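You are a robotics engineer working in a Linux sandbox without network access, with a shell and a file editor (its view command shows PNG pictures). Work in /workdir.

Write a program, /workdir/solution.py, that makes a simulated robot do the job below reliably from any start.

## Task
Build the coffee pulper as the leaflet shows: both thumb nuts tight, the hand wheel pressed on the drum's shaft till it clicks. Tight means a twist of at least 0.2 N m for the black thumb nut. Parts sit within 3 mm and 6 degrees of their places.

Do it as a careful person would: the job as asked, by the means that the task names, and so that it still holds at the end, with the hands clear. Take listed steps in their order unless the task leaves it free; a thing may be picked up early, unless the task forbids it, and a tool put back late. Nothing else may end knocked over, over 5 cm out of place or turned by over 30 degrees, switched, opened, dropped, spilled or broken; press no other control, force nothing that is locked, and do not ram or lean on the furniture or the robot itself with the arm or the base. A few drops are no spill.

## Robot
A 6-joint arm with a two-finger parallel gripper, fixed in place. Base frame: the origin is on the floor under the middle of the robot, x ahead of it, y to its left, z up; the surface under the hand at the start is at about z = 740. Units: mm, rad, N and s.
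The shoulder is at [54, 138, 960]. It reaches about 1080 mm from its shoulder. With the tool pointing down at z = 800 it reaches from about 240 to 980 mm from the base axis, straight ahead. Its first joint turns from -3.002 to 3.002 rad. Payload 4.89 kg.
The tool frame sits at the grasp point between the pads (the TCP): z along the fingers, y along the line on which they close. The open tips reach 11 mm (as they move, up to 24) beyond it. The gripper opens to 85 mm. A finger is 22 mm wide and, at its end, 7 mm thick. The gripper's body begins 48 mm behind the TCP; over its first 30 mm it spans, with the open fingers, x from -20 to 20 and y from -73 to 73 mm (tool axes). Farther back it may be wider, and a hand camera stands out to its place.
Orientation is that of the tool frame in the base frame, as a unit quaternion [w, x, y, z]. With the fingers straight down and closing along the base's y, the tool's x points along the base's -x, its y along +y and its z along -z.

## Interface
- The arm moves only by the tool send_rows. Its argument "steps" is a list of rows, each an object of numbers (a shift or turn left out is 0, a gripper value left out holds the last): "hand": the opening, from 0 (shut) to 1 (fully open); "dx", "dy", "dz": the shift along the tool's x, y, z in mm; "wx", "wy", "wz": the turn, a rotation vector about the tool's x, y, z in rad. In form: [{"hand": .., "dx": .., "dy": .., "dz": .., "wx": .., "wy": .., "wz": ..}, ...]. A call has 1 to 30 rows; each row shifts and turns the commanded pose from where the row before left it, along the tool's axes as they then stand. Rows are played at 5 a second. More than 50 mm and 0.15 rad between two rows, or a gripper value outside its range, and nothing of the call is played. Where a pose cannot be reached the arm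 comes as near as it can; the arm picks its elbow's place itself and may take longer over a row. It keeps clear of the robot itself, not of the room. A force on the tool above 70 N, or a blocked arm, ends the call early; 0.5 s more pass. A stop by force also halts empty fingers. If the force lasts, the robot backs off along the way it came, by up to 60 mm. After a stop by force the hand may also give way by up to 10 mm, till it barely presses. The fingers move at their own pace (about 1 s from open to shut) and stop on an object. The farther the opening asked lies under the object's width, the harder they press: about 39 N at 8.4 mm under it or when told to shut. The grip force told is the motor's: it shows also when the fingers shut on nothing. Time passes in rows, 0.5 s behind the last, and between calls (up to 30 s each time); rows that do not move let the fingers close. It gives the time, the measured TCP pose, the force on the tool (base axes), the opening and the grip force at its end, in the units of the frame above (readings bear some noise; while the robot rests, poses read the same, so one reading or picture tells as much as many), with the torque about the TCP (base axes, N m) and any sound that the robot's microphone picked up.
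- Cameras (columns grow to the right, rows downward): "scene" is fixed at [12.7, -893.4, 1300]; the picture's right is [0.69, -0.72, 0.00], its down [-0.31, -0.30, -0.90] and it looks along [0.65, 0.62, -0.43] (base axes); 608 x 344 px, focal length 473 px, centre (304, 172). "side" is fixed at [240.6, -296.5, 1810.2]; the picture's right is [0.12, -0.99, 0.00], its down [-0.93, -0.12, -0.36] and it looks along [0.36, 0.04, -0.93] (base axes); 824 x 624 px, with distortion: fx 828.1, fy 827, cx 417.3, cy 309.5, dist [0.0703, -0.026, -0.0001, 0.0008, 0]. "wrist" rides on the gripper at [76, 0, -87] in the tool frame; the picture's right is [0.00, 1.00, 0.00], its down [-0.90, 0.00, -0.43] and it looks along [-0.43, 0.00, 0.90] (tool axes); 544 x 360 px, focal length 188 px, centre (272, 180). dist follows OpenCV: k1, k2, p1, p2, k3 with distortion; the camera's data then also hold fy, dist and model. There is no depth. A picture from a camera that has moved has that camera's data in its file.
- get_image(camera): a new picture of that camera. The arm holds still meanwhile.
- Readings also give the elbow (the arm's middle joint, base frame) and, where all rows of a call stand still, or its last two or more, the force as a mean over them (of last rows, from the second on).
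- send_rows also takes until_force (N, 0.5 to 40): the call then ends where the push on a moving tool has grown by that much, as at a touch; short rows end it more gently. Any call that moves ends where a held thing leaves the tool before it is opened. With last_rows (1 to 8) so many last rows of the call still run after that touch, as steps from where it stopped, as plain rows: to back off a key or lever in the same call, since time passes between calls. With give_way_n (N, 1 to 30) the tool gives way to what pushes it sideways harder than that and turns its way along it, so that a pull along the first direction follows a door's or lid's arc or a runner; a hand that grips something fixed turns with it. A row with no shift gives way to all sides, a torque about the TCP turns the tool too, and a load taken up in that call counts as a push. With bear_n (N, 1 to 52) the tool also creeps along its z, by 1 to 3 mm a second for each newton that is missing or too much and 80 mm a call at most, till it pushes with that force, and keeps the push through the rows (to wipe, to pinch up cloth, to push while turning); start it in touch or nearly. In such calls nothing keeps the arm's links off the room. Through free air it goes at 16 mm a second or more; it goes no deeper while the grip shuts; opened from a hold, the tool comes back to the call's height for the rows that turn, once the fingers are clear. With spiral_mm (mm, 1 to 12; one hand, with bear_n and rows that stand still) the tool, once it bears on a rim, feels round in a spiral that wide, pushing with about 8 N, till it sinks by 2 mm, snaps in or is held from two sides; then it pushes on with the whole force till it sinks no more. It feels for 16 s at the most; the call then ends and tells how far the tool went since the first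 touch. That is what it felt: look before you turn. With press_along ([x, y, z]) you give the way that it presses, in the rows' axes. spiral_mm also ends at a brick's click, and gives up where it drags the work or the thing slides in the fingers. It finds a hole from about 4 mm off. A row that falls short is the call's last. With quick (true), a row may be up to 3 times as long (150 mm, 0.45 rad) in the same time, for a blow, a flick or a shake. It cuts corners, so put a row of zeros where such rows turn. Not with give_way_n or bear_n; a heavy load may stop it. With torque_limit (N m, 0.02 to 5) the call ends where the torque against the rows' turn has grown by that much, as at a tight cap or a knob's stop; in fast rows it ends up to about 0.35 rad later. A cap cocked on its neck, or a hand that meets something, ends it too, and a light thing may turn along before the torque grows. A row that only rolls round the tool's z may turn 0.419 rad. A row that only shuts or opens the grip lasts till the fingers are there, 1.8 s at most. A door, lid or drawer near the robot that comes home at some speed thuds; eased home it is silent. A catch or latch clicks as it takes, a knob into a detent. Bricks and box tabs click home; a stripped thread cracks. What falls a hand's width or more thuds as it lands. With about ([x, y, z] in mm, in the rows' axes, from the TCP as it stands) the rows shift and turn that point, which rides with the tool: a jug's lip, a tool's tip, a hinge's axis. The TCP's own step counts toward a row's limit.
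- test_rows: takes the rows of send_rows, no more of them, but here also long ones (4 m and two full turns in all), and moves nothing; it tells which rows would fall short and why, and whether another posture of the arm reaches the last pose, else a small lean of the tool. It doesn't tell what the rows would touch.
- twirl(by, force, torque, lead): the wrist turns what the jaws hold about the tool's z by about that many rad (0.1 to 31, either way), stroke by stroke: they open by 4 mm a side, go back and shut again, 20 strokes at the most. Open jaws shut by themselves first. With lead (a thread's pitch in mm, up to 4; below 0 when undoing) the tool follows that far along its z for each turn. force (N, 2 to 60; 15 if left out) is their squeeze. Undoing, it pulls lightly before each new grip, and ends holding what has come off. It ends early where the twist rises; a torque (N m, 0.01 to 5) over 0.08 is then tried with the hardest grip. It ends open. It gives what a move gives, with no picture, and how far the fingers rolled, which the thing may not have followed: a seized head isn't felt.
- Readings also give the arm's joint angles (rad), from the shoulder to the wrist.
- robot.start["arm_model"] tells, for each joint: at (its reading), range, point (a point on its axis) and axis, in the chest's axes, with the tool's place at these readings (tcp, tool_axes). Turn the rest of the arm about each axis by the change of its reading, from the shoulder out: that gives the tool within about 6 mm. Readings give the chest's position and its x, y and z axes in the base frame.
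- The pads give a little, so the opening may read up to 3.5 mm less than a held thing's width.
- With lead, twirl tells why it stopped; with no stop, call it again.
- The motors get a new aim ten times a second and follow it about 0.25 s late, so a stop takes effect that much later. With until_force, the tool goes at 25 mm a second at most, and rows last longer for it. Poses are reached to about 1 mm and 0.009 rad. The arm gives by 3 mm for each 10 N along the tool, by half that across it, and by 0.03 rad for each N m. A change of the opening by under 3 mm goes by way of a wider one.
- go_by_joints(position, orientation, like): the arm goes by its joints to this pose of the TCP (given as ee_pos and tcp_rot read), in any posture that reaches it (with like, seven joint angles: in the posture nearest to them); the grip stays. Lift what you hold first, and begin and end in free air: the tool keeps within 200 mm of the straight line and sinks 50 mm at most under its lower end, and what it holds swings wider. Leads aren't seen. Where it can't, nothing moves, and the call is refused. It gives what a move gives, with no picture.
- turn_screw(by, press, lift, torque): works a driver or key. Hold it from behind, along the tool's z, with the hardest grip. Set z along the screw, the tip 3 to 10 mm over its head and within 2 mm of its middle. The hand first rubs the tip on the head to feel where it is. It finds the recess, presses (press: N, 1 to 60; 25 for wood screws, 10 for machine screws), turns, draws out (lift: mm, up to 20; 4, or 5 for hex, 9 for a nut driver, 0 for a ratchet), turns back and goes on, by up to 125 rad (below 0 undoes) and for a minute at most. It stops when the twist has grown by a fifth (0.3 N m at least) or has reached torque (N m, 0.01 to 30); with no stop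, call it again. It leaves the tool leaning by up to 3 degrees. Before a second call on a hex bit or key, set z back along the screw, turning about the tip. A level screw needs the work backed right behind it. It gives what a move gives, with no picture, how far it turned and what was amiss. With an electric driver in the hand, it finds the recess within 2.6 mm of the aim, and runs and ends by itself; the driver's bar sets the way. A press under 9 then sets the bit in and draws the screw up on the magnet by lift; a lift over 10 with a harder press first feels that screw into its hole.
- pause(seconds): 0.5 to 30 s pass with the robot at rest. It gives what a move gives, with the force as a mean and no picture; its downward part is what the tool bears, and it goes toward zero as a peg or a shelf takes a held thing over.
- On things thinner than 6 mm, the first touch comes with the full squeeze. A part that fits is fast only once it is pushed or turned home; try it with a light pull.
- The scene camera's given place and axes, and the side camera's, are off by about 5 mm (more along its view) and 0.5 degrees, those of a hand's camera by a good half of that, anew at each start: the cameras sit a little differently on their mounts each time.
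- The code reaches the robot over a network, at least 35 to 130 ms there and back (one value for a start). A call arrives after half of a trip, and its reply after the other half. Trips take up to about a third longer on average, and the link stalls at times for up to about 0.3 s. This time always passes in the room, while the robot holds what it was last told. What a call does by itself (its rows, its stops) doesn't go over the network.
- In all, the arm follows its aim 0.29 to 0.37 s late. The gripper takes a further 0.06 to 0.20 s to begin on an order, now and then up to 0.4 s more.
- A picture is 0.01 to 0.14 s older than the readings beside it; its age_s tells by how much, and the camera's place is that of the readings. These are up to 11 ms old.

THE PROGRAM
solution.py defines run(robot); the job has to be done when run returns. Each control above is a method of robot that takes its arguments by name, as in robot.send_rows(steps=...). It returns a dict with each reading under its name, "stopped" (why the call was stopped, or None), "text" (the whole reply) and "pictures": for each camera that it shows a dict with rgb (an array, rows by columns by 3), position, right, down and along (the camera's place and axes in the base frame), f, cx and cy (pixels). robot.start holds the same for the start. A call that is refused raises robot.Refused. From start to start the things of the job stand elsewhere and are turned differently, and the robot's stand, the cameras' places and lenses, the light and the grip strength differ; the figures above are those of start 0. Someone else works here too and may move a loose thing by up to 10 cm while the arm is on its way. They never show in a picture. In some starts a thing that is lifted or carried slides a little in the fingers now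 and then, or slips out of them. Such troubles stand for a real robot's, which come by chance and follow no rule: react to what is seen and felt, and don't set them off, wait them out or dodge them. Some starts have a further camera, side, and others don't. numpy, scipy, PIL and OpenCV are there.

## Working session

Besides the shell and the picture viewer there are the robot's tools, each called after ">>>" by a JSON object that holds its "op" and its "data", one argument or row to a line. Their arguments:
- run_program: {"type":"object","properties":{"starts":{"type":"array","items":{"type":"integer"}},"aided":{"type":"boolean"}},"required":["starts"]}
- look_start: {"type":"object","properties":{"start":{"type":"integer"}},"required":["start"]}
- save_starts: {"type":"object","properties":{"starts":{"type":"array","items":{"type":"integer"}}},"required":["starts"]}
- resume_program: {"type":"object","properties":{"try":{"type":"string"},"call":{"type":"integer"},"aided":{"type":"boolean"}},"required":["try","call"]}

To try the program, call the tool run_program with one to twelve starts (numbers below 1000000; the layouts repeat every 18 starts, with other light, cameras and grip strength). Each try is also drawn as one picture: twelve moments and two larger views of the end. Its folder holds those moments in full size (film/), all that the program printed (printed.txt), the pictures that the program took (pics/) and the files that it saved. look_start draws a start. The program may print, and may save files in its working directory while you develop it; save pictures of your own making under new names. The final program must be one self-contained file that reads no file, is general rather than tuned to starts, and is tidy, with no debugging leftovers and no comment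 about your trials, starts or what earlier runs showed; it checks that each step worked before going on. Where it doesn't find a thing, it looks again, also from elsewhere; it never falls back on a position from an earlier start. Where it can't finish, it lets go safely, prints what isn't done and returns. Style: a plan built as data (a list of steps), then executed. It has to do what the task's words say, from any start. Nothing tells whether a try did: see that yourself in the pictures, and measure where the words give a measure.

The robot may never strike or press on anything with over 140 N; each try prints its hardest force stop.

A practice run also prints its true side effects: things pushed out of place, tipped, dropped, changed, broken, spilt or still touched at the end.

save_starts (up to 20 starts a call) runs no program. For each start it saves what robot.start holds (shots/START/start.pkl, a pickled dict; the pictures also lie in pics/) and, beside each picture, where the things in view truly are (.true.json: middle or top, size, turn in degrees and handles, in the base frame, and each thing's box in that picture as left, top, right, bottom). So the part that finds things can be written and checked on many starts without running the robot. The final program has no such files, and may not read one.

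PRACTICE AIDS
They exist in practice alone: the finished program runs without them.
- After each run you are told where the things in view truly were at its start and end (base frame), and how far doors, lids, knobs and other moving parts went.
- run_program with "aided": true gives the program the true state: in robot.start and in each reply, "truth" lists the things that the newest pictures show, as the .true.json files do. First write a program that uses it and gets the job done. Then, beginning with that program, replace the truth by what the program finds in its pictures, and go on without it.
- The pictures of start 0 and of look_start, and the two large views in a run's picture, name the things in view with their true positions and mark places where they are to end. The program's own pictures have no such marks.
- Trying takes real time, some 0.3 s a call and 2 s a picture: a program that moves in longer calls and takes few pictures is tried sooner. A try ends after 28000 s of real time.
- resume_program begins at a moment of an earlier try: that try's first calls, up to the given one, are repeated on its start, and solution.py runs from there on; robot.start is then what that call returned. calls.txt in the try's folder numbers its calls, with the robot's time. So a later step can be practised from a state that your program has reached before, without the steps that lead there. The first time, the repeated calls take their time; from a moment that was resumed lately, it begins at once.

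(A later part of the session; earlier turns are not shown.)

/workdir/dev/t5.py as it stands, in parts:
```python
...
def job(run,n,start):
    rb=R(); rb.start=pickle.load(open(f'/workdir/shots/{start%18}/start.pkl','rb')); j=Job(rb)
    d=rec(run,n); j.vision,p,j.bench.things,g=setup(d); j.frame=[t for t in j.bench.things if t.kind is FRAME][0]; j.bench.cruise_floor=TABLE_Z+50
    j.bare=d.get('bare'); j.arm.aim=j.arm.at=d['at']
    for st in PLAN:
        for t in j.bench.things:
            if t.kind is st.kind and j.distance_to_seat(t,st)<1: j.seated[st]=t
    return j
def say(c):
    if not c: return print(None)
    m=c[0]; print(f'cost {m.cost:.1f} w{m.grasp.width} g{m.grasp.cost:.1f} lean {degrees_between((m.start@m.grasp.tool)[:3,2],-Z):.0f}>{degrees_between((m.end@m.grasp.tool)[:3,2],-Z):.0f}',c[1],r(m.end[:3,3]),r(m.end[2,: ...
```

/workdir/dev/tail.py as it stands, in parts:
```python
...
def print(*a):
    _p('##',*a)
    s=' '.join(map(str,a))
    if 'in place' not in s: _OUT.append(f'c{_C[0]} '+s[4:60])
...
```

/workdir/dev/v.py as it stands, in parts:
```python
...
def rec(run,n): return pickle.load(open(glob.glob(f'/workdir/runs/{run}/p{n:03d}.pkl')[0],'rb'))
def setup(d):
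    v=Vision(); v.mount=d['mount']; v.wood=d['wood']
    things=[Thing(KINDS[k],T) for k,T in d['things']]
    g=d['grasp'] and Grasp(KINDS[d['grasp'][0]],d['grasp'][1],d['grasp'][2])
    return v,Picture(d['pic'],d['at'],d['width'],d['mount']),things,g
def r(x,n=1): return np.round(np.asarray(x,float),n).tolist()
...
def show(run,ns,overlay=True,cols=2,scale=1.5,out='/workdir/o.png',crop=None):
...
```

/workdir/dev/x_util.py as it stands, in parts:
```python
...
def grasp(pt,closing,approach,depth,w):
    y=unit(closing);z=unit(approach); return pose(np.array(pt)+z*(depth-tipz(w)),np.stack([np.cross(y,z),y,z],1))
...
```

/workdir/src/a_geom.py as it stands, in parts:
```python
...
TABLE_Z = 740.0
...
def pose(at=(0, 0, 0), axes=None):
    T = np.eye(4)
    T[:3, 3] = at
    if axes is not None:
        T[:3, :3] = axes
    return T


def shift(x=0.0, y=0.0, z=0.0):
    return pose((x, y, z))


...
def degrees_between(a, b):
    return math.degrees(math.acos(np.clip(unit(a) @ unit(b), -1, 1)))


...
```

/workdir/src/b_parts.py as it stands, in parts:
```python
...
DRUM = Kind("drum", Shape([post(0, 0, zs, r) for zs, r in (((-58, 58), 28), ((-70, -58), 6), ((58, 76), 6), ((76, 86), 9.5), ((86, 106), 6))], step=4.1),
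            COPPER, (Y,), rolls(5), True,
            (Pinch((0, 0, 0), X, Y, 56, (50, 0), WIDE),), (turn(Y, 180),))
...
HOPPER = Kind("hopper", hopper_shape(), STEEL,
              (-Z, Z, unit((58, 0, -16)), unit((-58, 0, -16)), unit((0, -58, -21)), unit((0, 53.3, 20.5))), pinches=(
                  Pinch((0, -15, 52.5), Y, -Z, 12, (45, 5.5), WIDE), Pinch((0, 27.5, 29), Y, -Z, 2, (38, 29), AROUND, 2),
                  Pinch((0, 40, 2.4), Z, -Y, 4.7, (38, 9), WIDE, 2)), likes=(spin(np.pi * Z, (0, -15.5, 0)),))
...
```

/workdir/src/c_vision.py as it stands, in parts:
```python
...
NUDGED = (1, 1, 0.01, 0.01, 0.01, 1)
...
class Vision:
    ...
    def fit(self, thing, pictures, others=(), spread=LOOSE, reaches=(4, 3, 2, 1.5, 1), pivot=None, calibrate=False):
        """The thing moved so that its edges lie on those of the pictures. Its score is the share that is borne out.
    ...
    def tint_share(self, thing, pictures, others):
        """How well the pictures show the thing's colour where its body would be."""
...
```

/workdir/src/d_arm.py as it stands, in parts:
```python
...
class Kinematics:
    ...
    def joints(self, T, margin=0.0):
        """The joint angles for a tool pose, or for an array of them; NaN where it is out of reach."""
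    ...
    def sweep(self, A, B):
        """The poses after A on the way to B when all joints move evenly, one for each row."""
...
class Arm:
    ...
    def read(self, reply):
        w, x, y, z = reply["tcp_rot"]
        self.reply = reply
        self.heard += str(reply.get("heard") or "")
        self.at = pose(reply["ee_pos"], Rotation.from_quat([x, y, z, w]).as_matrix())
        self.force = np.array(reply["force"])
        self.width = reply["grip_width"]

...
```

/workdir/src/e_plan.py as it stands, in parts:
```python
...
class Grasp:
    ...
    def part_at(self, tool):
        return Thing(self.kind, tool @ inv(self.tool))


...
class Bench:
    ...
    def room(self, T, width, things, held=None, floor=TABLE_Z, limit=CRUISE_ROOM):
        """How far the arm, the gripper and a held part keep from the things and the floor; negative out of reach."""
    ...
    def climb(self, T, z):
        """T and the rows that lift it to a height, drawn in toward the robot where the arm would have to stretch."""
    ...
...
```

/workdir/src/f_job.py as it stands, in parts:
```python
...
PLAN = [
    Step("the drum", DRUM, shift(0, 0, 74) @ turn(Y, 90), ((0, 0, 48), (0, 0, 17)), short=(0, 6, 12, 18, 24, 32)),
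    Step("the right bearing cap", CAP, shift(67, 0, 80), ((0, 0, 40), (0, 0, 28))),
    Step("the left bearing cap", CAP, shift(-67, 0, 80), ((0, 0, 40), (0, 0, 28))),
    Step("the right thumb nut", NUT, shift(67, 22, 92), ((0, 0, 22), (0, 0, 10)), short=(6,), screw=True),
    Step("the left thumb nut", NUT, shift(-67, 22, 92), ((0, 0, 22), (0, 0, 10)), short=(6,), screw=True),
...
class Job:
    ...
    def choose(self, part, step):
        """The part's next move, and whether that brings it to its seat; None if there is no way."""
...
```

```bash
cd /workdir && cat src/d_arm.py src/e_plan.py
```

```text
# ---------------------------------------------------------------- the arm

DOWN = pose(axes=np.diag([-1.0, 1.0, -1.0]))
FULL_OPEN = 85.0
JOINT_MARGIN = 0.17


class Kinematics:
    """The arm with its elbow up: three parallel joints between a base joint and two wrist joints."""

    def __init__(self, start):
        model = start["arm_model"]
        p, axis = np.array(model["point"]), np.array(model["axis"])
        self.base = pose(start["chest position"], np.array(start["chest axes"]).T) @ pose(p[0])
        self.upper = np.linalg.norm(np.cross(p[3] - p[1], axis[1]))
        self.fore = np.linalg.norm(np.cross(p[4] - p[3], axis[1]))
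        self.aside = (p[5] - p[0]) @ axis[1]
        self.ahead = (p[5] - p[6]) @ axis[5]
        self.hand = (model["tcp"] - p[5]) @ axis[6]
        self.low, self.high = np.delete(model["range"], 2, axis=0).T
        self.low[4], self.high[4] = 0.15, math.pi - 0.15

    def joints(self, T, margin=0.0):
        """The joint angles for a tool pose, or for an array of them; NaN where it is out of reach."""
        T = inv(self.base) @ T @ shift(z=-self.hand) @ DOWN
        x, y, z = np.moveaxis(T[..., :3, 3], -1, 0)
        far = np.where(np.hypot(x, y) > self.aside + 120, np.hypot(x, y), np.nan)
        q1 = np.arctan2(y, x) - np.arcsin(self.aside / far)
        c, s = np.cos(q1)[..., None], np.sin(q1)[..., None]
        ahead, side = c * T[..., 0, :] + s * T[..., 1, :], c * T[..., 1, :] - s * T[..., 0, :]
        pitch = np.arctan2(ahead[..., 2], T[..., 2, 2])
        out, up = np.sqrt(far ** 2 - self.aside ** 2) - self.ahead * np.cos(pitch), z + self.ahead * np.sin(pitch)
        q3 = np.arccos(np.clip((out ** 2 + up ** 2 - self.upper ** 2 - self.fore ** 2) / (2 * self.upper * self.fore), -1, 1))
        q2 = np.arctan2(out, up) - np.arctan2(self.fore * np.sin(q3), self.upper + self.fore * np.cos(q3))
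        q = np.stack([q1, q2, q3, q2 + q3 - pitch, np.arccos(np.clip(-side[..., 2], -1, 1)), -np.arctan2(side[..., 0], side[..., 1])], -1)
        return np.where(((q > self.low + margin) & (q < self.high - margin)).all(-1, keepdims=True), q, np.nan)

    def reaches(self, T):
        return not np.isnan(self.joints(T, JOINT_MARGIN)).any()

    def chain(self, q):
        """The tool pose for joint angles, and the points: elbow, forearm's end, first and second wrist joint."""
        plane = self.base @ spin(q[0] * Z)
        elbow = self.upper * np.array([math.sin(q[1]), 0, math.cos(q[1])])
        end = elbow + self.fore * np.array([math.sin(q[1] + q[2]), 0, math.cos(q[1] + q[2])])
        first = plane @ pose(end + self.aside * Y) @ spin((q[1] + q[2] - q[3]) * Y)
        second = first @ shift(x=self.ahead) @ spin((math.pi / 2 - q[4]) * X) @ spin(-q[5] * Z)
        points = np.vstack([apply(plane, [elbow, end]), first[:3, 3], second[:3, 3]])
        return second @ DOWN @ shift(z=self.hand), points

    def sweep(self, A, B):
        """The poses after A on the way to B when all joints move evenly, one for each row."""
        qa, qb = self.joints(A), self.joints(B)
        count = 1
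        while True:
            path = [A] + [self.chain(qa + s * (qb - qa))[0] for s in np.arange(1, count) / count] + [B]
            over = max(np.max(np.divide(gap(a, b), (40, 7.5))) for a, b in zip(path, path[1:]))
            if over <= 1 and np.abs(qb - qa).max() < 0.2 * count:
                return path[1:]
            count = max(count + 1, math.ceil(count * over))


def blend(A, B, count):
    """Poses on the straight way from A to B, without A."""
    w = rotvec(inv(A) @ B)
    return [pose(A[:3, 3] + s * (B - A)[:3, 3], (A @ spin(s * w))[:3, :3]) for s in np.linspace(0, 1, count + 1)[1:]]


def straight(A, B, step):
    """The rows from A to B, none longer than a step."""
    far, angle = gap(A, B)
    return blend(A, B, max(math.ceil(far / step - 1e-6), math.ceil(angle / 7.5 - 1e-6), 0))


class Arm:
    """Moves the tool, and keeps the commanded pose (aim) beside the measured one (at)."""

    def __init__(self, robot):
        self.robot = robot
        self.kin = Kinematics(robot.start)
        self.opening = FULL_OPEN
        self.heard = ""
        self.read(robot.start)
        self.aim = self.at

    def read(self, reply):
        w, x, y, z = reply["tcp_rot"]
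        self.reply = reply
        self.heard += str(reply.get("heard") or "")
        self.at = pose(reply["ee_pos"], Rotation.from_quat([x, y, z, w]).as_matrix())
        self.force = np.array(reply["force"])
        self.width = reply["grip_width"]

    def follow(self, path, **options):
        """Plays a list of poses as rows. Returns why the arm stopped, or None."""
        for first in range(0, len(path), 30):
            rows = []
            for T in path[first:first + 30]:
                step = inv(self.aim) @ T
                values = [*step[:3, 3], *rotvec(step), self.opening / FULL_OPEN]
                rows.append(dict(zip(("dx", "dy", "dz", "wx", "wy", "wz", "hand"), map(float, values))))
                self.aim = T
            self.read(self.robot.send_rows(steps=rows, **options))
            if self.reply["stopped"] or "bear_n" in options:
                self.aim = self.at
            if self.reply["stopped"]:
                return self.reply["stopped"]
        return None

    def line(self, stops, step, **options):
        """Moves straight from stop to stop, by rows of a length."""
        return self.follow([T for A, B in zip([self.aim, *stops], stops) for T in straight(A, B, step)], **options)

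    def twirl(self, **options):
        self.read(self.robot.twirl(**options))
        self.aim, self.opening = self.at, self.width
        return self.reply["stopped"]

    def grip(self, opening):
        self.opening = float(np.clip(opening, 0, FULL_OPEN))
        return self.follow([self.aim] * 2)

    def settle(self, T, point=(0, 0, 0)):
        """Corrects the aim till a point of the tool really is where the pose T has it."""
        for count in range(7):
            miss = apply(T, point) - apply(self.at, point)
            if np.linalg.norm(miss * (1, 1, 0.7)) < 0.35 + 0.07 * count:
                break
            self.follow([pose(0.7 * miss) @ self.aim] * 2)


# ---------------------------------------------------------------- planning

LINK_RADIUS = 52.0
CRUISE_ROOM = 20.0
OVERLAP = 2.5
BACK = 45.0
LIFT = ((0, 0, 30),)
PICK_SPARE, RELEASE_SPARE = 10, 6


class Mishap(Exception):
    """Something did not go as planned; the step may be tried again."""


def opening_for(width, spare):
    return round(min(width + spare, FULL_OPEN))


@dataclass(eq=False)
class Grasp:
    """The tool's pose in a part's frame. doubt: by how many mm it may be wrong, as after a slide."""
    kind: Kind
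    tool: np.ndarray
    width: float
    cost: float = 0.0
    doubt: float = 0.0

    @cached_property
    def fits(self):
        """Whether the gripper gets to this hold without touching the part elsewhere."""
        stations = [(2, 0, 0.5)] + [(PICK_SPARE, back, 1.5) for back in (0, 15, 30, BACK)]
        return all(clearance(gripper(opening_for(self.width, spare)), self.tool @ shift(z=-back), self.kind.shape, np.eye(4), 2) > least
                   for spare, back, least in stations)

    def part_at(self, tool):
        return Thing(self.kind, tool @ inv(self.tool))


@lru_cache(maxsize=None)
def all_grasps(kind):
    grasps = []
    for pinch in kind.pinches:
        for lean, bite, slide, flip in itertools.product(pinch.leans, pinch.bites, pinch.slides, (1, -1)):
            c, s = math.cos(math.radians(lean)), math.sin(math.radians(lean))
            approach, closing = c * pinch.approach + s * np.cross(pinch.closing, pinch.approach), flip * pinch.closing
            edge = 1 / max(abs(s) / max(pinch.patch[0], 3), abs(c) / max(pinch.patch[1], 3))
            axes = np.stack([np.cross(closing, approach), closing, approach], 1)
            tool = pose(pinch.centre, axes) @ shift(slide, 0, bite - edge - tip_reach(pinch.width))
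            cost = pinch.cost + max((10 - bite) / 4, (bite - 12) / 10, 0) + abs(slide) / 15 + 0.5 * abs(s)
            grasps.append(Grasp(kind, tool, pinch.width, cost))
    return grasps


class Bench:
    """The things on the table, the tool poses at which a grasp has missed, and the ways that the arm can take."""

    def __init__(self, kin):
        self.kin = kin
        self.things = []
        self.misses = []
        self.cruise_floor = TABLE_Z + 265

    def others(self, thing):
        return [other for other in self.things if other is not thing]

    def room(self, T, width, things, held=None, floor=TABLE_Z, limit=CRUISE_ROOM):
        """How far the arm, the gripper and a held part keep from the things and the floor; negative out of reach."""
        q = self.kin.joints(T)
        if np.isnan(q).any():
            return -math.inf
        knots = np.vstack([self.kin.chain(q)[1], apply(T, (0, 0, -200))])
        links = np.linspace(knots[:-1], knots[1:], 8).reshape(-1, 3)
        bodies = [(gripper(round(width)), T)] + ([(held.kind.shape, T @ inv(held.tool))] if held else [])
        room = min(limit, links[:, 2].min() - LINK_RADIUS - TABLE_Z, *(apply(U, shape.corners)[:, 2].min() - floor for shape, U in bodies))
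        for thing in things:
            if room > -OVERLAP:
                room = min(room, thing.kind.shape.least_depth(apply(inv(thing.pose), links), LINK_RADIUS + room) - LINK_RADIUS,
                           *(clearance(shape, U, thing.kind.shape, thing.pose, room) for shape, U in bodies))
        return room

    def climb(self, T, z):
        """T and the rows that lift it to a height, drawn in toward the robot where the arm would have to stretch."""
        inward, rows = unit((self.kin.base - T)[:3, 3] * (1, 1, 0)), [T]
        while rows[-1][2, 3] < z - 0.1:
            ways = (pose(step * inward + min(z - rows[-1][2, 3], 25) * Z) @ rows[-1] for step in range(0, 36, 5))
            rows.append(next((U for U in ways if self.kin.joints(U)[2] > 0.2), None))
            if rows[-1] is None:
                return rows[:-1]
        return rows

    def route(self, A, B, width, held):
        """The rows of the lowest clear way from A to B: up, across and down."""
        def clear(rows, least, floor):
            halves = (T for a, b in zip(rows, rows[1:]) for T in blend(a, b, 2))
            return all(self.room(T, width, self.things, held, floor, least + 1) > least for T in halves)

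        ends = [min(self.room(T, width, self.things, held) - 1.5, 10) for T in (A, B)]
        for rise in (0, 25, 50, 80, 120, 170, 230, 300) if np.isfinite(ends).all() else ():
            up, down = (self.climb(T, min(A[2, 3], B[2, 3]) + rise) for T in (A, B))
            over = [up[-1]] + self.kin.sweep(up[-1], down[-1])
            if clear(over, CRUISE_ROOM - 1, self.cruise_floor) and clear(up, ends[0], TABLE_Z) and clear(down, ends[1], TABLE_Z):
                return up[1:] + over + down[::-1]
        raise Mishap("there is no clear way for the arm")

    def bearing(self, point):
        return heading(point - self.kin.base[:3, 3])

    def viewpoint(self, target, width, held, distance, side=0.0, behind=0.12, yaw=0.0, lean=0.0):
        """A clear tool pose that shows a point from about a distance, the camera standing aside and behind by shares of it."""
        choices = itertools.product((0, 20, 35, 50), (0, 40, 80, 140, 220), (0, 30, -30, 60, -60))
        for more_lean, farther, more_yaw in sorted(choices, key=lambda c: c[0] / 20 + c[1] / 60 + abs(c[2]) / 30):
            far = distance + farther
            T = pose(target) @ turn(Z, self.bearing(target) + yaw + more_yaw) @ turn(Y, -lean - more_lean) @ DOWN
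            T = T @ shift(behind * far - 76, side * far, 87 - far)
            if self.kin.reaches(T) and self.room(T, width, self.things, held, self.cruise_floor) >= CRUISE_ROOM:
                return T
        raise Mishap("there is no place to look from")


class Site:
    """A pose at which a part is taken up or set down, and the offsets by which it comes there.

    It keeps the cost of each grasp at each twin of the pose. Collisions are worked out only for those that look best.
    """

    def __init__(self, bench, part, T, way=LIFT, spare=PICK_SPARE, grasps=None, least=1.5):
        self.bench, self.part, self.pose, self.way, self.spare, self.least = bench, part, T, np.array(way, float), spare, least
        self.grasps = grasps or all_grasps(part.kind)
        self.poses = T @ np.array(part.kind.twins)
        tools = self.poses[:, None] @ np.array([grasp.tool for grasp in self.grasps])
        q, lean = bench.kin.joints(tools, JOINT_MARGIN), np.degrees(np.arccos(np.clip(-tools[..., 2, 2], -1, 1)))
        costs = (lean / 50) ** 2 + 0.08 * q[..., 5] ** 2 + (0.3 / q[..., 2]) ** 2 + [grasp.cost / 2 for grasp in self.grasps]
        for miss in bench.misses:
            M = inv(miss) @ tools
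            costs += 2 * ((np.linalg.norm(M[..., :3, 3], axis=-1) < 10) & (np.abs(M[..., 1, 1]) > 0.93) & (M[..., 2, 2] > 0.93))
        body_height = tools[..., 2, 3] - 100 * tools[..., 2, 2]
        self.costs = np.where((lean < 105) & (body_height > TABLE_Z + 39) & ~np.isnan(costs), costs, np.inf)
        self.checked = np.zeros(costs.shape, bool)

    def check(self, twin, index):
        grasp = self.grasps[index]
        T, wide = self.poses[twin] @ grasp.tool, opening_for(grasp.width, self.spare)
        stations = [(T, wide, 0), (T, grasp.width, 0), (T @ shift(z=-BACK), wide, 3), (T @ shift(z=-BACK / 2), wide, 0),
                    *((pose(offset) @ T, grasp.width, 0) for offset in (*self.way, self.way[-1] / 2))]
        room = 12.0 if self.bench.kin.reaches(np.array([U for U, _, _ in stations])) and (self.least < 0 or grasp.fits) else -math.inf
        for U, width, extra in stations:
            if room > self.least:
                room = self.bench.room(U, width, self.bench.others(self.part), limit=room + extra) - extra
        self.costs[twin, index] += 3 / max(room, 1) - 0.25 if room > self.least else np.inf
        self.checked[twin, index] = True


@dataclass
class Move:
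    grasp: Grasp
    start: np.ndarray
    end: np.ndarray
    source: Site
    target: Site
    cost: float


def link(source, target):
    """The cheapest way to carry a part from one site to another in one grasp, or None."""
    while True:
        totals = source.costs.min(0) + target.costs.min(0)
        index = totals.argmin()
        if np.isinf(totals[index]):
            return None
        twins = [site.costs[:, index].argmin() for site in (source, target)]
        unchecked = [(site, twin) for site, twin in zip((source, target), twins) if not site.checked[twin, index]]
        if not unchecked:
            return Move(source.grasps[index], source.poses[twins[0]], target.poses[twins[1]], source, target, totals[index])
        site, twin = unchecked[-1]
        site.check(twin, index)


def first_move(source, goal, make_rests):
    """The first move toward the goal: straight there, or to a rest where the part can be taken anew; or None."""
    direct = link(source, goal)
    if direct and direct.cost < 10:
        return direct
    rests, onward = make_rests(), [(0.0, goal)]
    for _ in range(2):
        onward = [(cost + move.cost, rest) for rest in rests for cost, site in onward[:6] for move in [link(rest, site)] if move]
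        onward.sort(key=lambda entry: entry[0])
        moves = [(cost + move.cost, move) for cost, rest in onward for move in [link(source, rest)] if move]
        if moves:
            cost, move = min(moves, key=lambda entry: entry[0])
            return direct if direct and direct.cost < cost + 2 else move
    return direct
```

```bash
cd /workdir && sed -n 44,62p runs/015_start8/calls.txt | cut -c1-260; cat dev/v.py dev/t5.py dev/ed.py dev/load.py
```

```text
44 105.2 s get_image
45 111.1 s send_rows
46 111.1 s get_image
47 113.9 s send_rows
48 120.7 s send_rows
49 121.9 s send_rows
50 121.9 s get_image
51 126.8 s send_rows
52 132.4 s send_rows
53 135.7 s send_rows
54 135.8 s get_image
55 139.6 s send_rows
56 140.7 s send_rows
57 141.8 s send_rows
58 144.1 s send_rows
59 162.8 s send_rows
60 165.0 s send_rows
61 167.5 s send_rows
62 173.3 s send_rows
exec(open('/workdir/dev/load.py').read())
def rec(run,n): return pickle.load(open(glob.glob(f'/workdir/runs/{run}/p{n:03d}.pkl')[0],'rb'))
def setup(d):
    v=Vision(); v.mount=d['mount']; v.wood=d['wood']
    things=[Thing(KINDS[k],T) for k,T in d['things']]
    g=d['grasp'] and Grasp(KINDS[d['grasp'][0]],d['grasp'][1],d['grasp'][2])
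    return v,Picture(d['pic'],d['at'],d['width'],d['mount']),things,g
def r(x,n=1): return np.round(np.asarray(x,float),n).tolist()
def dd(A,B): M=inv(B)@A; return f'{r(M[:3,3])}{r(np.degrees(rotvec(M)))}'
def show(run,ns,overlay=True,cols=2,scale=1.5,out='/workdir/o.png',crop=None):
    ims=[]
    for n in ns:
        d=rec(run,n); v,p,things,g=setup(d)
        th=[t for t in things if t.kind not in (BOARD,LEAFLET)]+([g.part_at(d['at'])] if g else [])
        im=draw(v,p,th if overlay else [],scale=scale)
        if crop: im=im[int(crop[1]*scale):int(crop[3]*scale),int(crop[0]*scale):int(crop[2]*scale)].copy()
        cv2.putText(im,str(n),(5,18),0,0.6,(255,255,0),2); ims.append(im)
    while len(ims)%cols: ims.append(ims[0]*0)
    cv2.imwrite(out,np.vstack([np.hstack(ims[i:i+cols]) for i in range(0,len(ims),cols)])[...,::-1])
if __name__=='__main__' and len(sys.argv)>2 and sys.argv[0].endswith('v.py'):
    show(sys.argv[1],[int(a) for a in sys.argv[2].split(',')],overlay=len(sys.argv)<4 or sys.argv[3]=='1')
exec(open('/workdir/dev/v.py').read())
class R: pass
def job(run,n,start):
    rb=R(); rb.start=pickle.load(open(f'/workdir/shots/{start%18}/start.pkl','rb')); j=Job(rb)
    d=rec(run,n); j.vision,p,j.bench.things,g=setup(d); j.frame=[t for t in j.bench.things if t.kind is FRAME][0]; j.bench.cruise_floor=TABLE_Z+50
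    j.bare=d.get('bare'); j.arm.aim=j.arm.at=d['at']
    for st in PLAN:
        for t in j.bench.things:
            if t.kind is st.kind and j.distance_to_seat(t,st)<1: j.seated[st]=t
    return j
def say(c):
    if not c: return print(None)
    m=c[0]; print(f'cost {m.cost:.1f} w{m.grasp.width} g{m.grasp.cost:.1f} lean {degrees_between((m.start@m.grasp.tool)[:3,2],-Z):.0f}>{degrees_between((m.end@m.grasp.tool)[:3,2],-Z):.0f}',c[1],r(m.end[:3,3]),r(m.end[2,:3]))
def edit(path,*pairs):
    p='/workdir/src/'+path; s=open(p).read()
    for a,b in zip(pairs[::2],pairs[1::2]):
        if isinstance(a,tuple):
            i=s.index(a[0]); j=s.index(a[1],i) if a[1] else len(s); assert s.count(a[0])==1,a[0]; s=s[:i]+b+s[j:]
        else:
            assert s.count(a)==1,(s.count(a),a); s=s.replace(a,b)
    open(p,'w').write(s)
import sys,time,glob,pickle,json,os; sys.path.insert(0,'/workdir/dev'); from mont import mont
exec(''.join(open(f).read() for f in sorted(glob.glob('/workdir/src/*.py'))))
TRUTH={int(k):v for k,v in json.load(open('/workdir/dev/truth.json')).items()}
def pic(f,E=np.eye(4)):
    d=pickle.load(open(f,'rb')); return Picture(d['pic'],d['at'],d['width'],E)
def survey_pics(layout): return [pic(f) for f in sorted(glob.glob(f'/workdir/runs/01[12]_start{layout+18}/s?.pkl'))]

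KINDS=dict(frame=FRAME,drum=DRUM,cap=CAP,nut=NUT,plate=PLATE,chute=CHUTE,hopper=HOPPER,wheel=WHEEL,board=BOARD,leaflet=LEAFLET)
def true_thing(t):
    k=KINDS[t['name'].split()[-1]]; R=turn(Z,t['yaw']); c=np.array(t['centre'],float)
    if k is DRUM: R=R@turn(X,-90)
    if k is NUT: R=R@turn(X,t['tilt'])
    if k is BOARD: c[2]=744.5
    if k is LEAFLET: c[2]=872.5
    return Thing(k,pose(c)@R@pose(-k.shape.middle))
def draw(v,p,things,others=(),scale=2):
    im=cv2.resize(p.rgb,None,fx=scale,fy=scale,interpolation=cv2.INTER_CUBIC)
    for t in things:
        P,A=v.seen_edges(t,p,[o for o in list(things)+list(others) if o is not t])
        for uv in p.project(apply(inv(p.camera@v.mount)@t.pose,P)): cv2.circle(im,tuple(((uv+0.5)*scale*16-8).astype(int)),10,(0,255,0),-1,cv2.LINE_AA,4)
    return im
```

```bash
cd /workdir && export OMP_NUM_THREADS=1; python dev/v.py 015_start8 19,20,21,22; cp o.png o8.png; python dev/v.py 015_start11 17,18,31,16; cp o.png o11.png; ls runs/015_start8 | head -20
```

```text
calls.txt
film
film.png
log.txt
p001.pkl
p002.pkl
p003.pkl
p004.pkl
p005.pkl
p006.pkl
p007.pkl
p008.pkl
p009.pkl
p010.pkl
p011.pkl
p012.pkl
p013.pkl
p014.pkl
p015.pkl
p016.pkl
```

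View /workdir/o8.png

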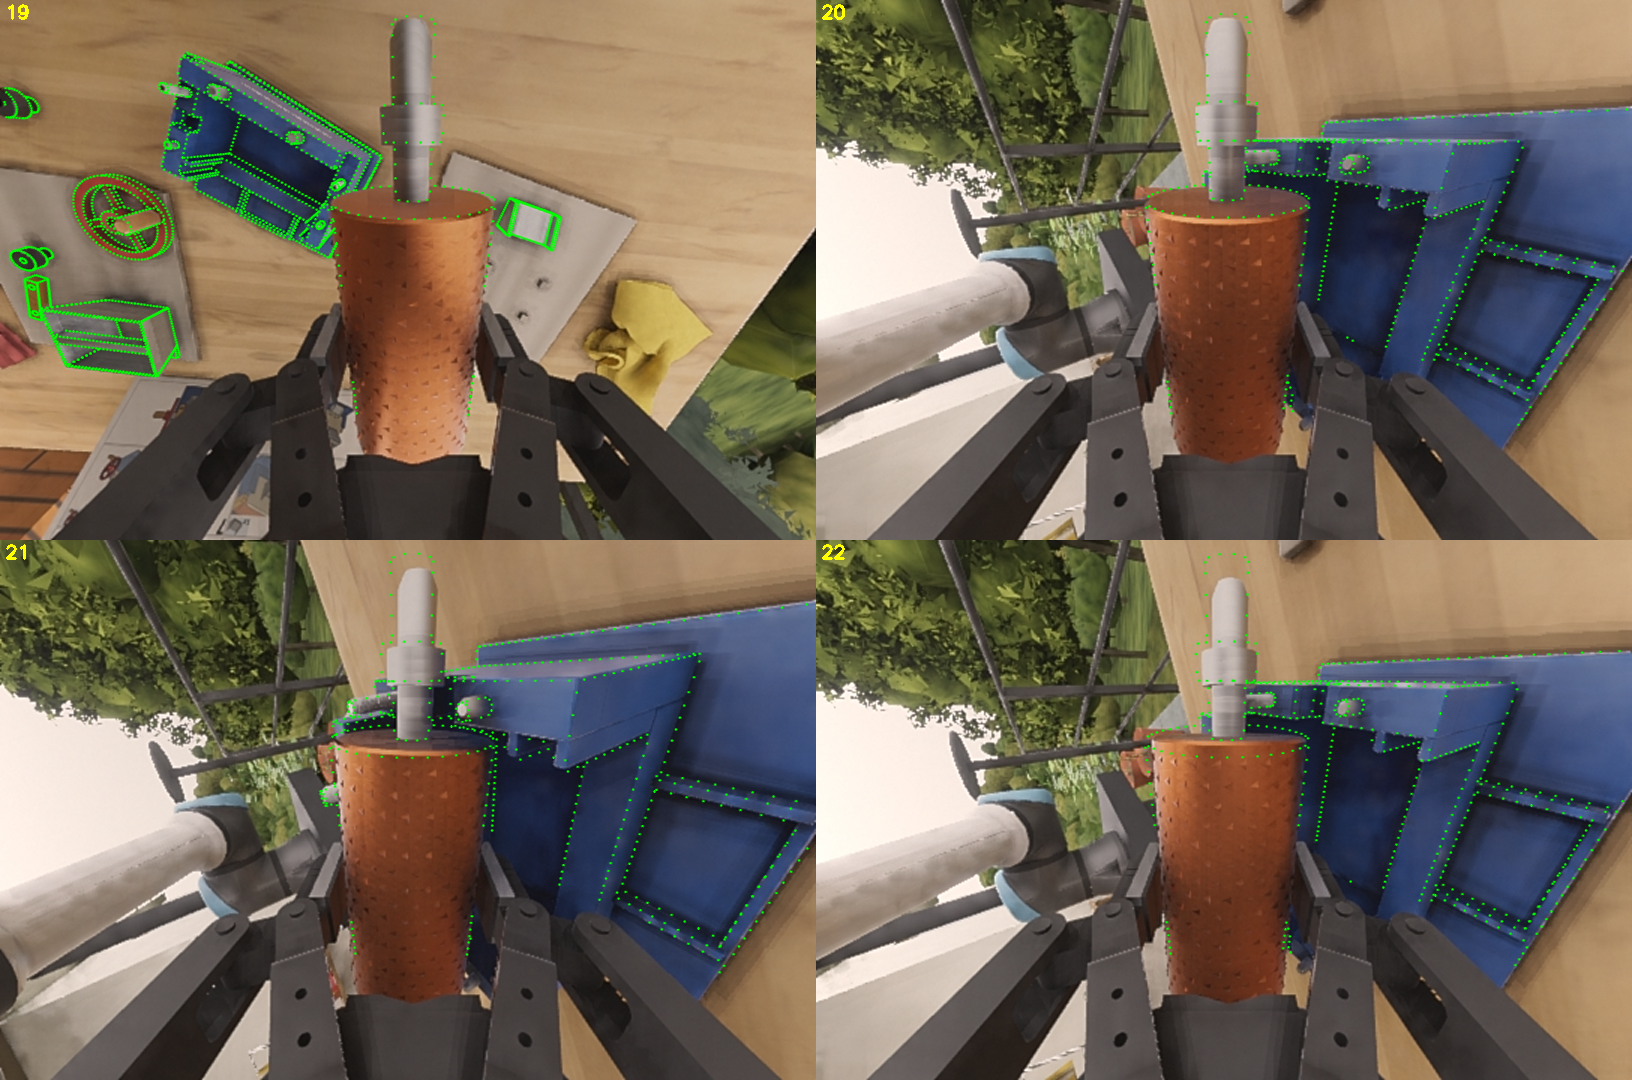

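View /workdir/o11.png

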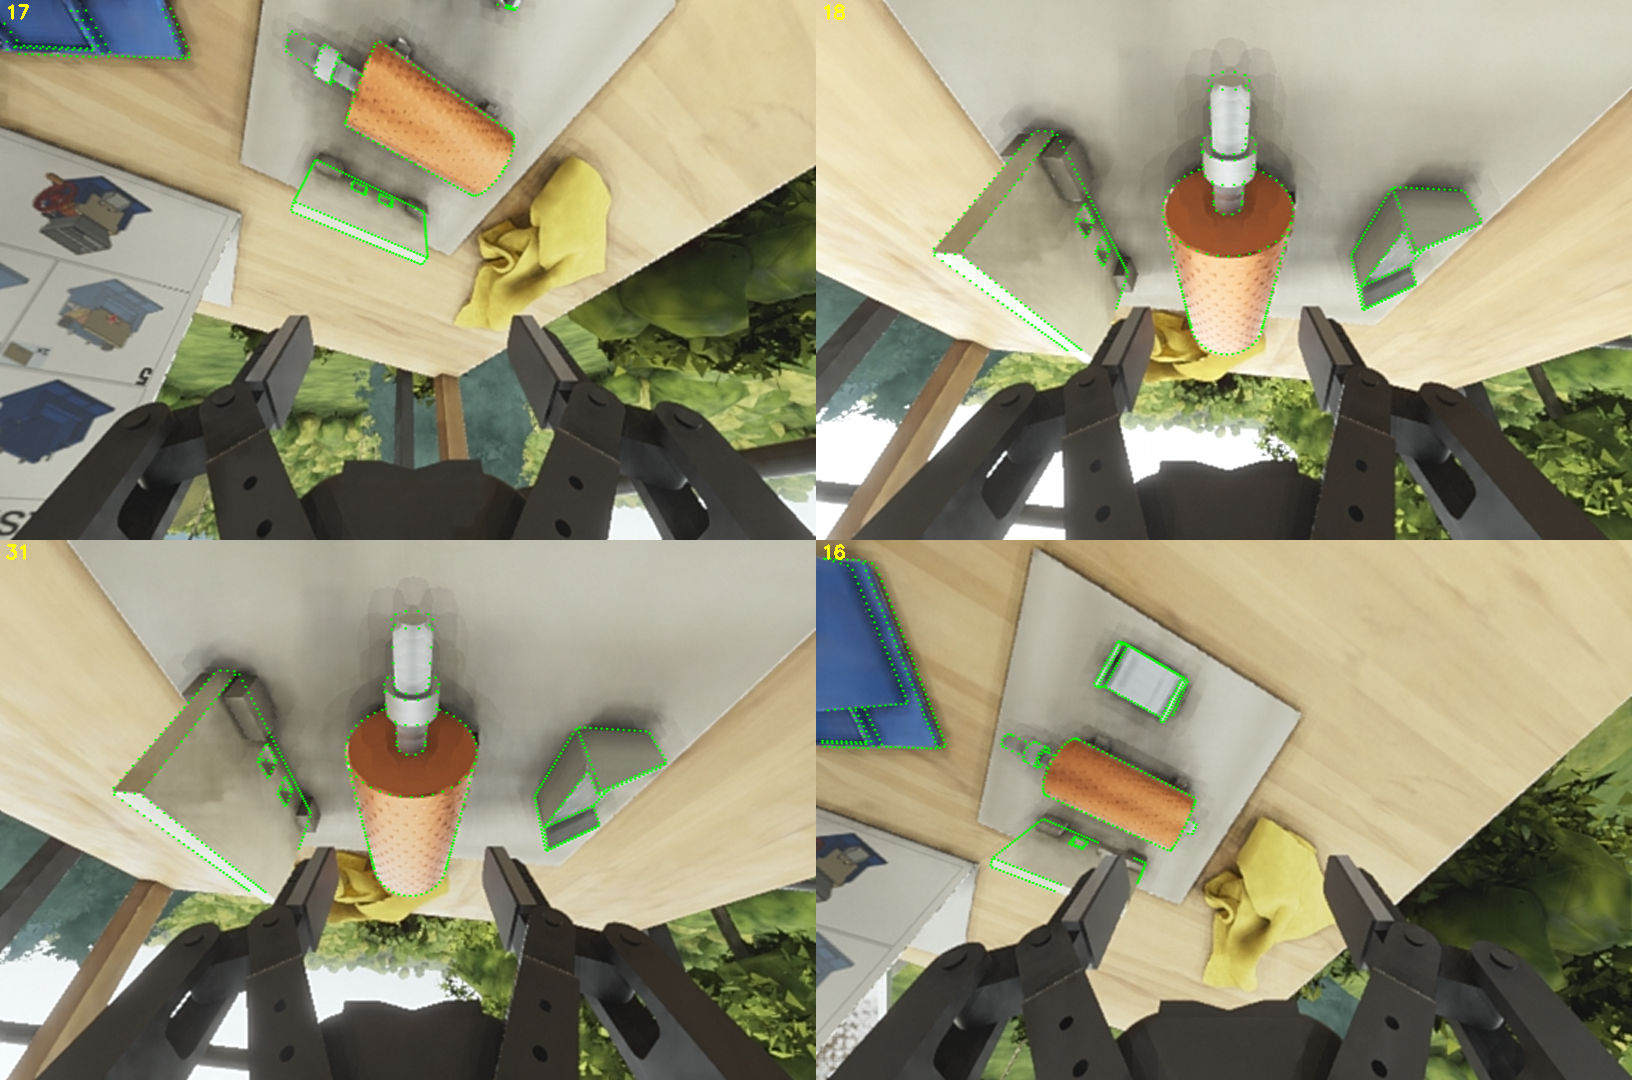

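```bash
cd /workdir && export OMP_NUM_THREADS=1; cat > dev/t7.py <<'E'
exec(open('/workdir/dev/t5.py').read())
d=rec('015_start11',18); v,p,things,g=setup(d); part=[t for t in things if t.kind is DRUM][0]; oth=[t for t in things if t is not part]
f=v.fit(part,[p],oth,NUDGED); print('drum edges',f.score,'tint',v.tint_share(f,[p],oth))
j=job('015_start1',125,1); part=[t for t in j.bench.things if t.kind is HOPPER][0]
c=j.choose(part,PLAN[7]); say(c); m=c[0]
A=shift(z=30)@m.start@m.grasp.tool; j.bench.things.remove(part)
B=j.bench.viewpoint(j.frame.middle,12,m.grasp,280,0.5)
print(r(A),r(B),r(j.arm.kin.joints(A),2),r(j.arm.kin.joints(B),2))
b=j.bench
print([b.room(T,12,b.things,m.grasp) for T in (A,B)])
for rise in (0,25,50,80,120,170,230,300):
    up,down=(b.climb(T,min(A[2,3],B[2,3])+rise) for T in (A,B)); over=[up[-1]]+b.kin.sweep(up[-1],down[-1])
    print(rise,[r(min(b.room(T,12,b.things,m.grasp,fl) for T in rows)) for rows,fl in ((up,TABLE_Z),(over,b.cruise_floor),(down,TABLE_Z))],r([b.room(T,12,b.things,m.grasp) for T in up]))
E
python dev/t7.py; python dev/v.py 015_start1 95,96,97,125; grep -h -E "SLID" runs/014_start*/printed.txt | head
```

```text
drum edges 0.45383003395215443 tint 0.07545306
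cost 1.9 w12 g0.4 lean 26>45 True [662.4, -439.3, 844.0] [-0.0, 0.0, 1.0]
[[-0.3, 0.9, -0.1, 530.1], [0.8, 0.4, 0.4, -398.0], [0.4, 0.0, -0.9, 843.8], [0.0, 0.0, 0.0, 1.0]] [[-0.8, 0.6, 0.0, 768.3], [0.6, 0.8, 0.0, -366.5], [0.0, 0.0, -1.0, 992.0], [0.0, 0.0, 0.0, 1.0]] [-0.97, 0.67, 1.41, 1.64, 1.46, 0.22] [-0.65, 0.77, 0.88, 1.65, 1.57, 0.01]
[np.float64(11.951220952861668), 20.0]
0 [12.0, -19.5, 20.0] [12.0]
25 [12.0, -13.5, 20.0] [12.0, 12.0]
50 [8.4, -1.8, 20.0] [12.0, 12.0, 8.4]
80 [8.4, 4.4, 20.0] [12.0, 12.0, 8.4, 18.1, 15.3]
120 [8.4, 20.0, 20.0] [12.0, 12.0, 8.4, 18.1, 20.0, 20.0]
170 [8.4, 20.0, 20.0] [12.0, 12.0, 8.4, 18.1, 20.0, 20.0, 20.0, 20.0]
230 [8.4, 20.0, 20.0] [12.0, 12.0, 8.4, 18.1, 20.0, 20.0, 20.0, 20.0, 20.0, 20.0, 20.0]
300 [8.4, 20.0, 20.0] [12.0, 12.0, 8.4, 18.1, 20.0, 20.0, 20.0, 20.0, 20.0, 20.0, 20.0, 20.0, 20.0]
```

View /workdir/o.png

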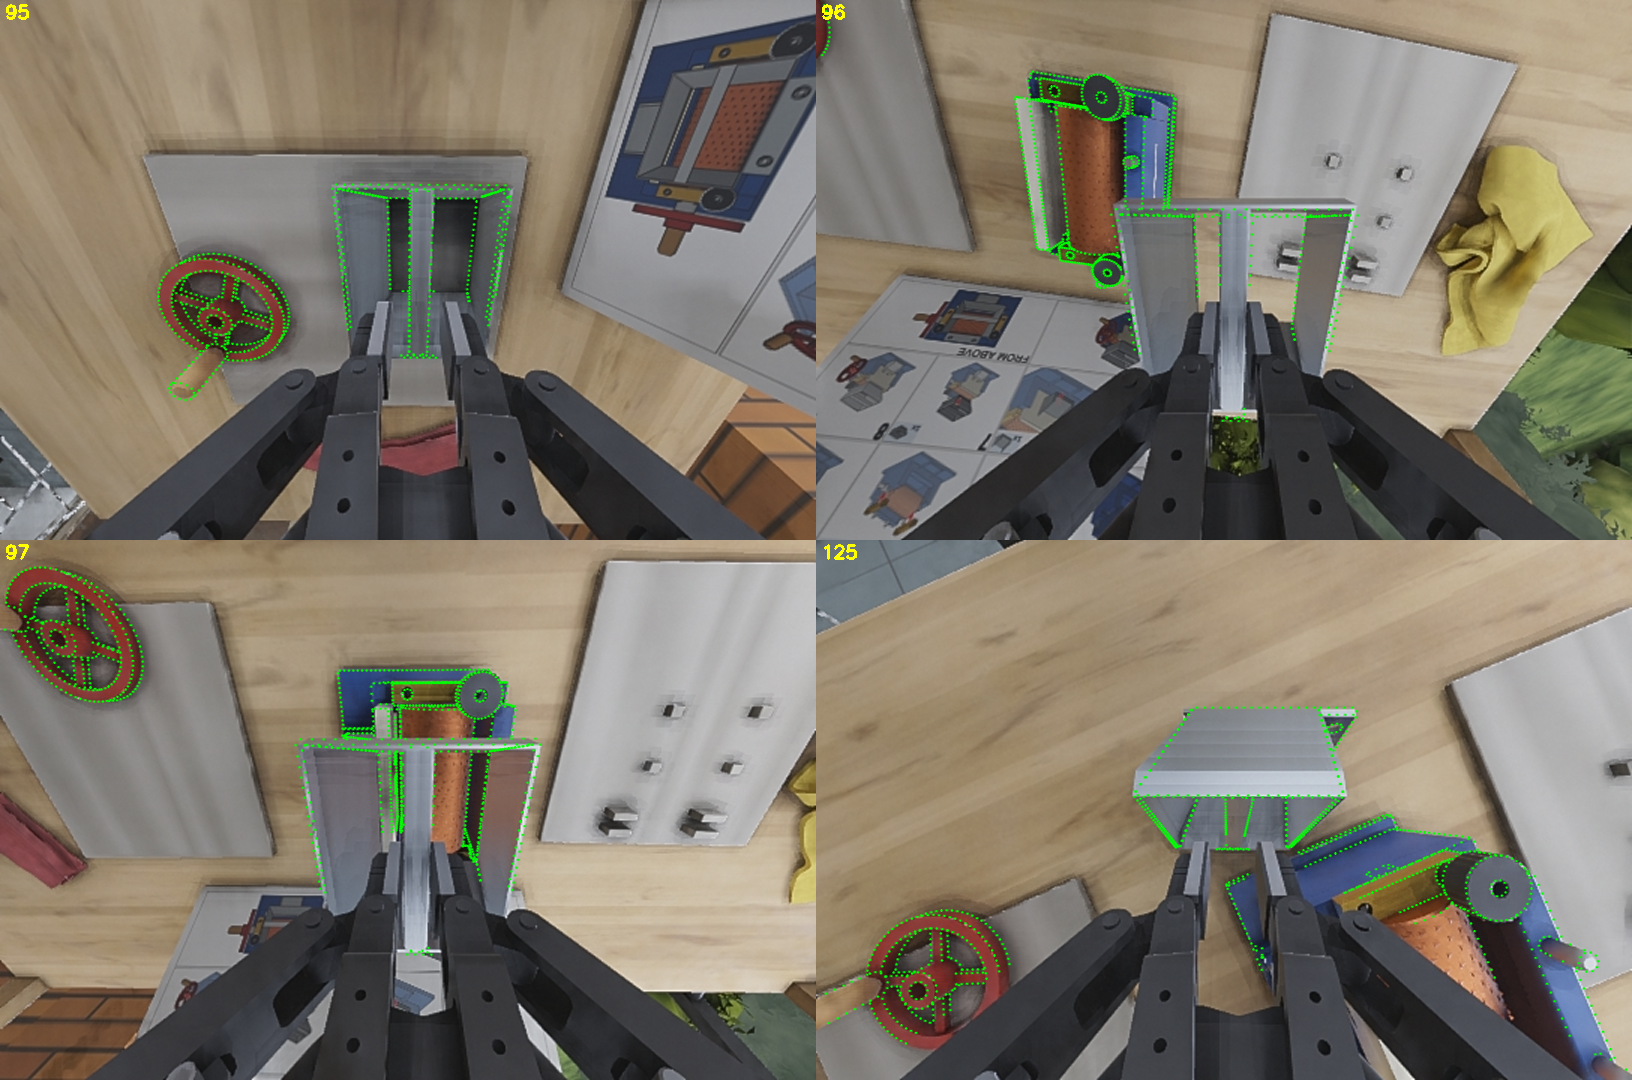

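```bash
cd /workdir && export OMP_NUM_THREADS=1; cat > dev/h2.py <<'E'
exec(open('/workdir/dev/v.py').read())
# in-hand offsets: true minus believed, in tool axes, with gravity in tool axes
for run in sorted(glob.glob('/workdir/runs/'+sys.argv[1])):
    last=None
    for f in sorted(glob.glob(run+'/p???.pkl')):
        d=pickle.load(open(f,'rb'))
        if not d['grasp']: last=None; continue
        v,p,things,g=setup(d)
        last=last or g
        part=last.part_at(d['at'])
        ts=[t for t in d['truth'] or [] if t['name'].split()[-1]==g.kind.name]
        if not ts: continue
        t=min(ts,key=lambda t:np.linalg.norm(t['centre']-part.middle))
        off=(t['centre']-part.middle)@d['at'][:3,:3]
        tilt=degrees_between(part.pose[:3,2],Z)
        if np.linalg.norm(off)>1.8 or min(abs(tilt-t['tilt']),abs(180-tilt-t['tilt']))>2.5: print(run[-11:],f[-8:-4],g.kind.name,r(off),'grav',r(-d['at'][2,:3],2),'tilt',round(tilt),t['tilt'])
E
python dev/h2.py '01[45]_start*'; python - <<'E'
import pickle
d=pickle.load(open('/workdir/runs/015_start1/p096.pkl','rb'))
print([t for t in d['truth'] if 'hopper' in t['name']])
E
```

```text
/014_start0 p049 nut [0.5, -0.3, -2.8] grav [0.07, -0.0, 1.0] tilt 4 4
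/014_start0 p050 nut [0.2, 0.3, -3.0] grav [0.03, 0.0, 1.0] tilt 2 0
/014_start0 p062 nut [-0.3, 0.7, 1.2] grav [0.09, -0.0, 1.0] tilt 5 0
/014_start0 p063 nut [0.2, -0.1, 1.4] grav [0.09, -0.0, 1.0] tilt 5 0
/014_start0 p064 nut [1.0, 0.5, 1.2] grav [0.15, 0.01, 0.99] tilt 9 0
/014_start0 p070 plate [-5.5, 0.9, -5.1] grav [0.71, -0.0, 0.71] tilt 90 83
/014_start0 p071 plate [-5.9, 1.0, -5.6] grav [0.82, 0.0, 0.58] tilt 80 93
/014_start2 p057 cap [-0.9, 0.4, -0.9] grav [-0.0, -0.0, 1.0] tilt 0 7
/014_start2 p058 cap [-1.1, 0.4, -0.6] grav [-0.18, -0.0, 0.98] tilt 10 4
/014_start2 p059 cap [-0.7, 0.2, -0.6] grav [-0.16, -0.0, 0.99] tilt 9 3
/014_start2 p073 cap [-1.0, 0.2, -0.1] grav [-0.0, -0.0, 1.0] tilt 0 4
/014_start2 p074 cap [-0.3, -0.3, -0.1] grav [-0.12, 0.0, 0.99] tilt 7 3
/014_start2 p075 cap [-0.5, 0.3, 0.5] grav [-0.09, -0.0, 1.0] tilt 5 1
/014_start2 p090 cap [-1.1, -0.4, -0.7] grav [-0.0, -0.0, 1.0] tilt 0 9
/014_start2 p091 cap [-1.1, 0.4, -1.8] grav [-0.15, 0.01, 0.99] tilt 8 3
/014_start2 p092 cap [-0.8, 0.0, -0.6] grav [-0.21, -0.0, 0.98] tilt 12 3
/014_start2 p102 nut [0.2, -0.5, 0.1] grav [0.04, -0.0, 1.0] tilt 3 0
/014_start3 p018 drum [2.6, -0.2, 2.5] grav [-0.0, 0.0, 1.0] tilt 90 90
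/014_start3 p019 drum [3.3, -0.1, 2.5] grav [-0.01, 0.82, 0.57] tilt 89 90
/014_start3 p020 drum [3.7, -0.2, 1.7] grav [-0.01, 0.82, 0.57] tilt 90 90
/014_start3 p026 cap [1.8, 0.1, -0.2] grav [0.0, -0.0, 1.0] tilt 0 5
/014_start3 p066 nut [-0.0, -0.1, 0.2] grav [-0.0, -0.0, 1.0] tilt 0 3
/014_start3 p067 nut [-0.2, 0.3, 0.4] grav [-0.0, -0.0, 1.0] tilt 0 3
/014_start8 p019 drum [-1.1, 0.2, 0.5] grav [0.0, 0.0, 1.0] tilt 90 95
/014_start8 p020 drum [-1.0, 0.0, 0.4] grav [-0.06, -0.0, 1.0] tilt 86 90
/014_start8 p021 drum [-0.7, 0.7, 0.4] grav [-0.06, -0.0, 1.0] tilt 87 90
/014_start8 p022 drum [-0.6, -0.0, 0.4] grav [-0.06, -0.0, 1.0] tilt 87 90
/014_start8 p023 drum [-1.1, 0.2, 0.4] grav [-0.06, -0.0, 1.0] tilt 87 90
/014_start8 p024 drum [-0.1, 0.6, 0.8] grav [-0.07, 0.0, 1.0] tilt 86 90
/014_start8 p063 cap [-2.0, -0.3, 0.6] grav [0.0, -0.0, 1.0] tilt 0 8
/014_start8 p064 cap [-2.0, -0.3, 0.5] grav [-0.09, 0.0, 1.0] tilt 5 3
/014_start8 p066 cap [-2.0, -0.2, 0.6] grav [-0.09, 0.0, 1.0] tilt 5 3
/014_start8 p067 cap [-2.0, 0.1, 1.0] grav [-0.1, 0.0, 1.0] tilt 6 3
/014_start8 p080 cap [-0.7, 0.3, 1.7] grav [0.0, -0.0, 1.0] tilt 0 1
/014_start8 p084 cap [-1.1, 0.0, 1.9] grav [-0.01, 0.01, 1.0] tilt 1 1
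/014_start8 p100 nut [0.8, 0.3, 0.1] grav [0.06, 0.01, 1.0] tilt 3 0
/014_start8 p106 nut [-0.4, -0.3, 0.1] grav [-0.0, 0.0, 1.0] tilt 0 3
/014_start8 p107 nut [-0.3, 0.5, 0.1] grav [-0.0, 0.0, 1.0] tilt 0 3
/014_start8 p118 plate [-3.0, -0.4, -0.6] grav [0.03, 0.01, 1.0] tilt 2 6
/014_start8 p119 plate [-2.6, 0.2, -0.7] grav [-0.0, 0.0, 1.0] tilt 0 4
/014_start8 p120 plate [-2.7, -0.1, 0.0] grav [-0.07, -0.0, 1.0] tilt 4 0
/014_start8 p121 plate [-2.5, 0.0, -0.0] grav [-0.07, -0.0, 1.0] tilt 4 0
/015_start1 p028 cap [-1.5, 0.2, 0.5] grav [-0.0, -0.0, 1.0] tilt 0 10
/015_start1 p029 cap [-0.9, -0.2, 0.4] grav [-0.2, -0.0, 0.98] tilt 11 1
/015_start1 p064 plate [-0.4, -0.2, 5.3] grav [-0.0, 0.0, 1.0] tilt 0 0
/015_start1 p065 plate [0.5, 0.1, 5.0] grav [-0.0, -0.01, 1.0] tilt 0 0
/015_start1 p066 plate [-1.5, 0.7, 3.9] grav [-0.02, -0.0, 1.0] tilt 1 3
/015_start1 p096 hopper [-0.4, -0.4, 5.0] grav [0.0, 0.0, 1.0] tilt 0 0
/015_start1 p097 hopper [-0.2, 0.1, 4.9] grav [-0.01, 0.01, 1.0] tilt 1 1
/015_start1 p098 hopper [0.2, 2.0, 4.7] grav [-0.01, 0.01, 1.0] tilt 1 3
/015_start1 p099 hopper [0.4, 1.4, 4.5] grav [-0.01, 0.01, 1.0] tilt 1 3
/015_start1 p100 hopper [-0.6, 1.1, 5.0] grav [-0.01, 0.0, 1.0] tilt 1 3
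/015_start8 p021 drum [-0.7, 0.4, -0.0] grav [0.1, 0.83, 0.55] tilt 96 99
/015_start8 p022 drum [-1.0, 0.2, 1.8] grav [0.0, 0.82, 0.58] tilt 90 95
[{'name': 'cherry hopper', 'centre': [773.0, -361.0, 944.0], 'size': [112.0, 109.0, 58.0], 'yaw': -37.0, 'tilt': 0, 'foot_top_z': [914.0, 973.0]}]
```

```bash
cd /workdir && export OMP_NUM_THREADS=1; python - <<'E'
exec(open('/workdir/dev/v.py').read())
show('015_start1',[122,123,124,125],overlay=False,scale=3,crop=(150,60,420,240))
E
```

```text
(no output)
```

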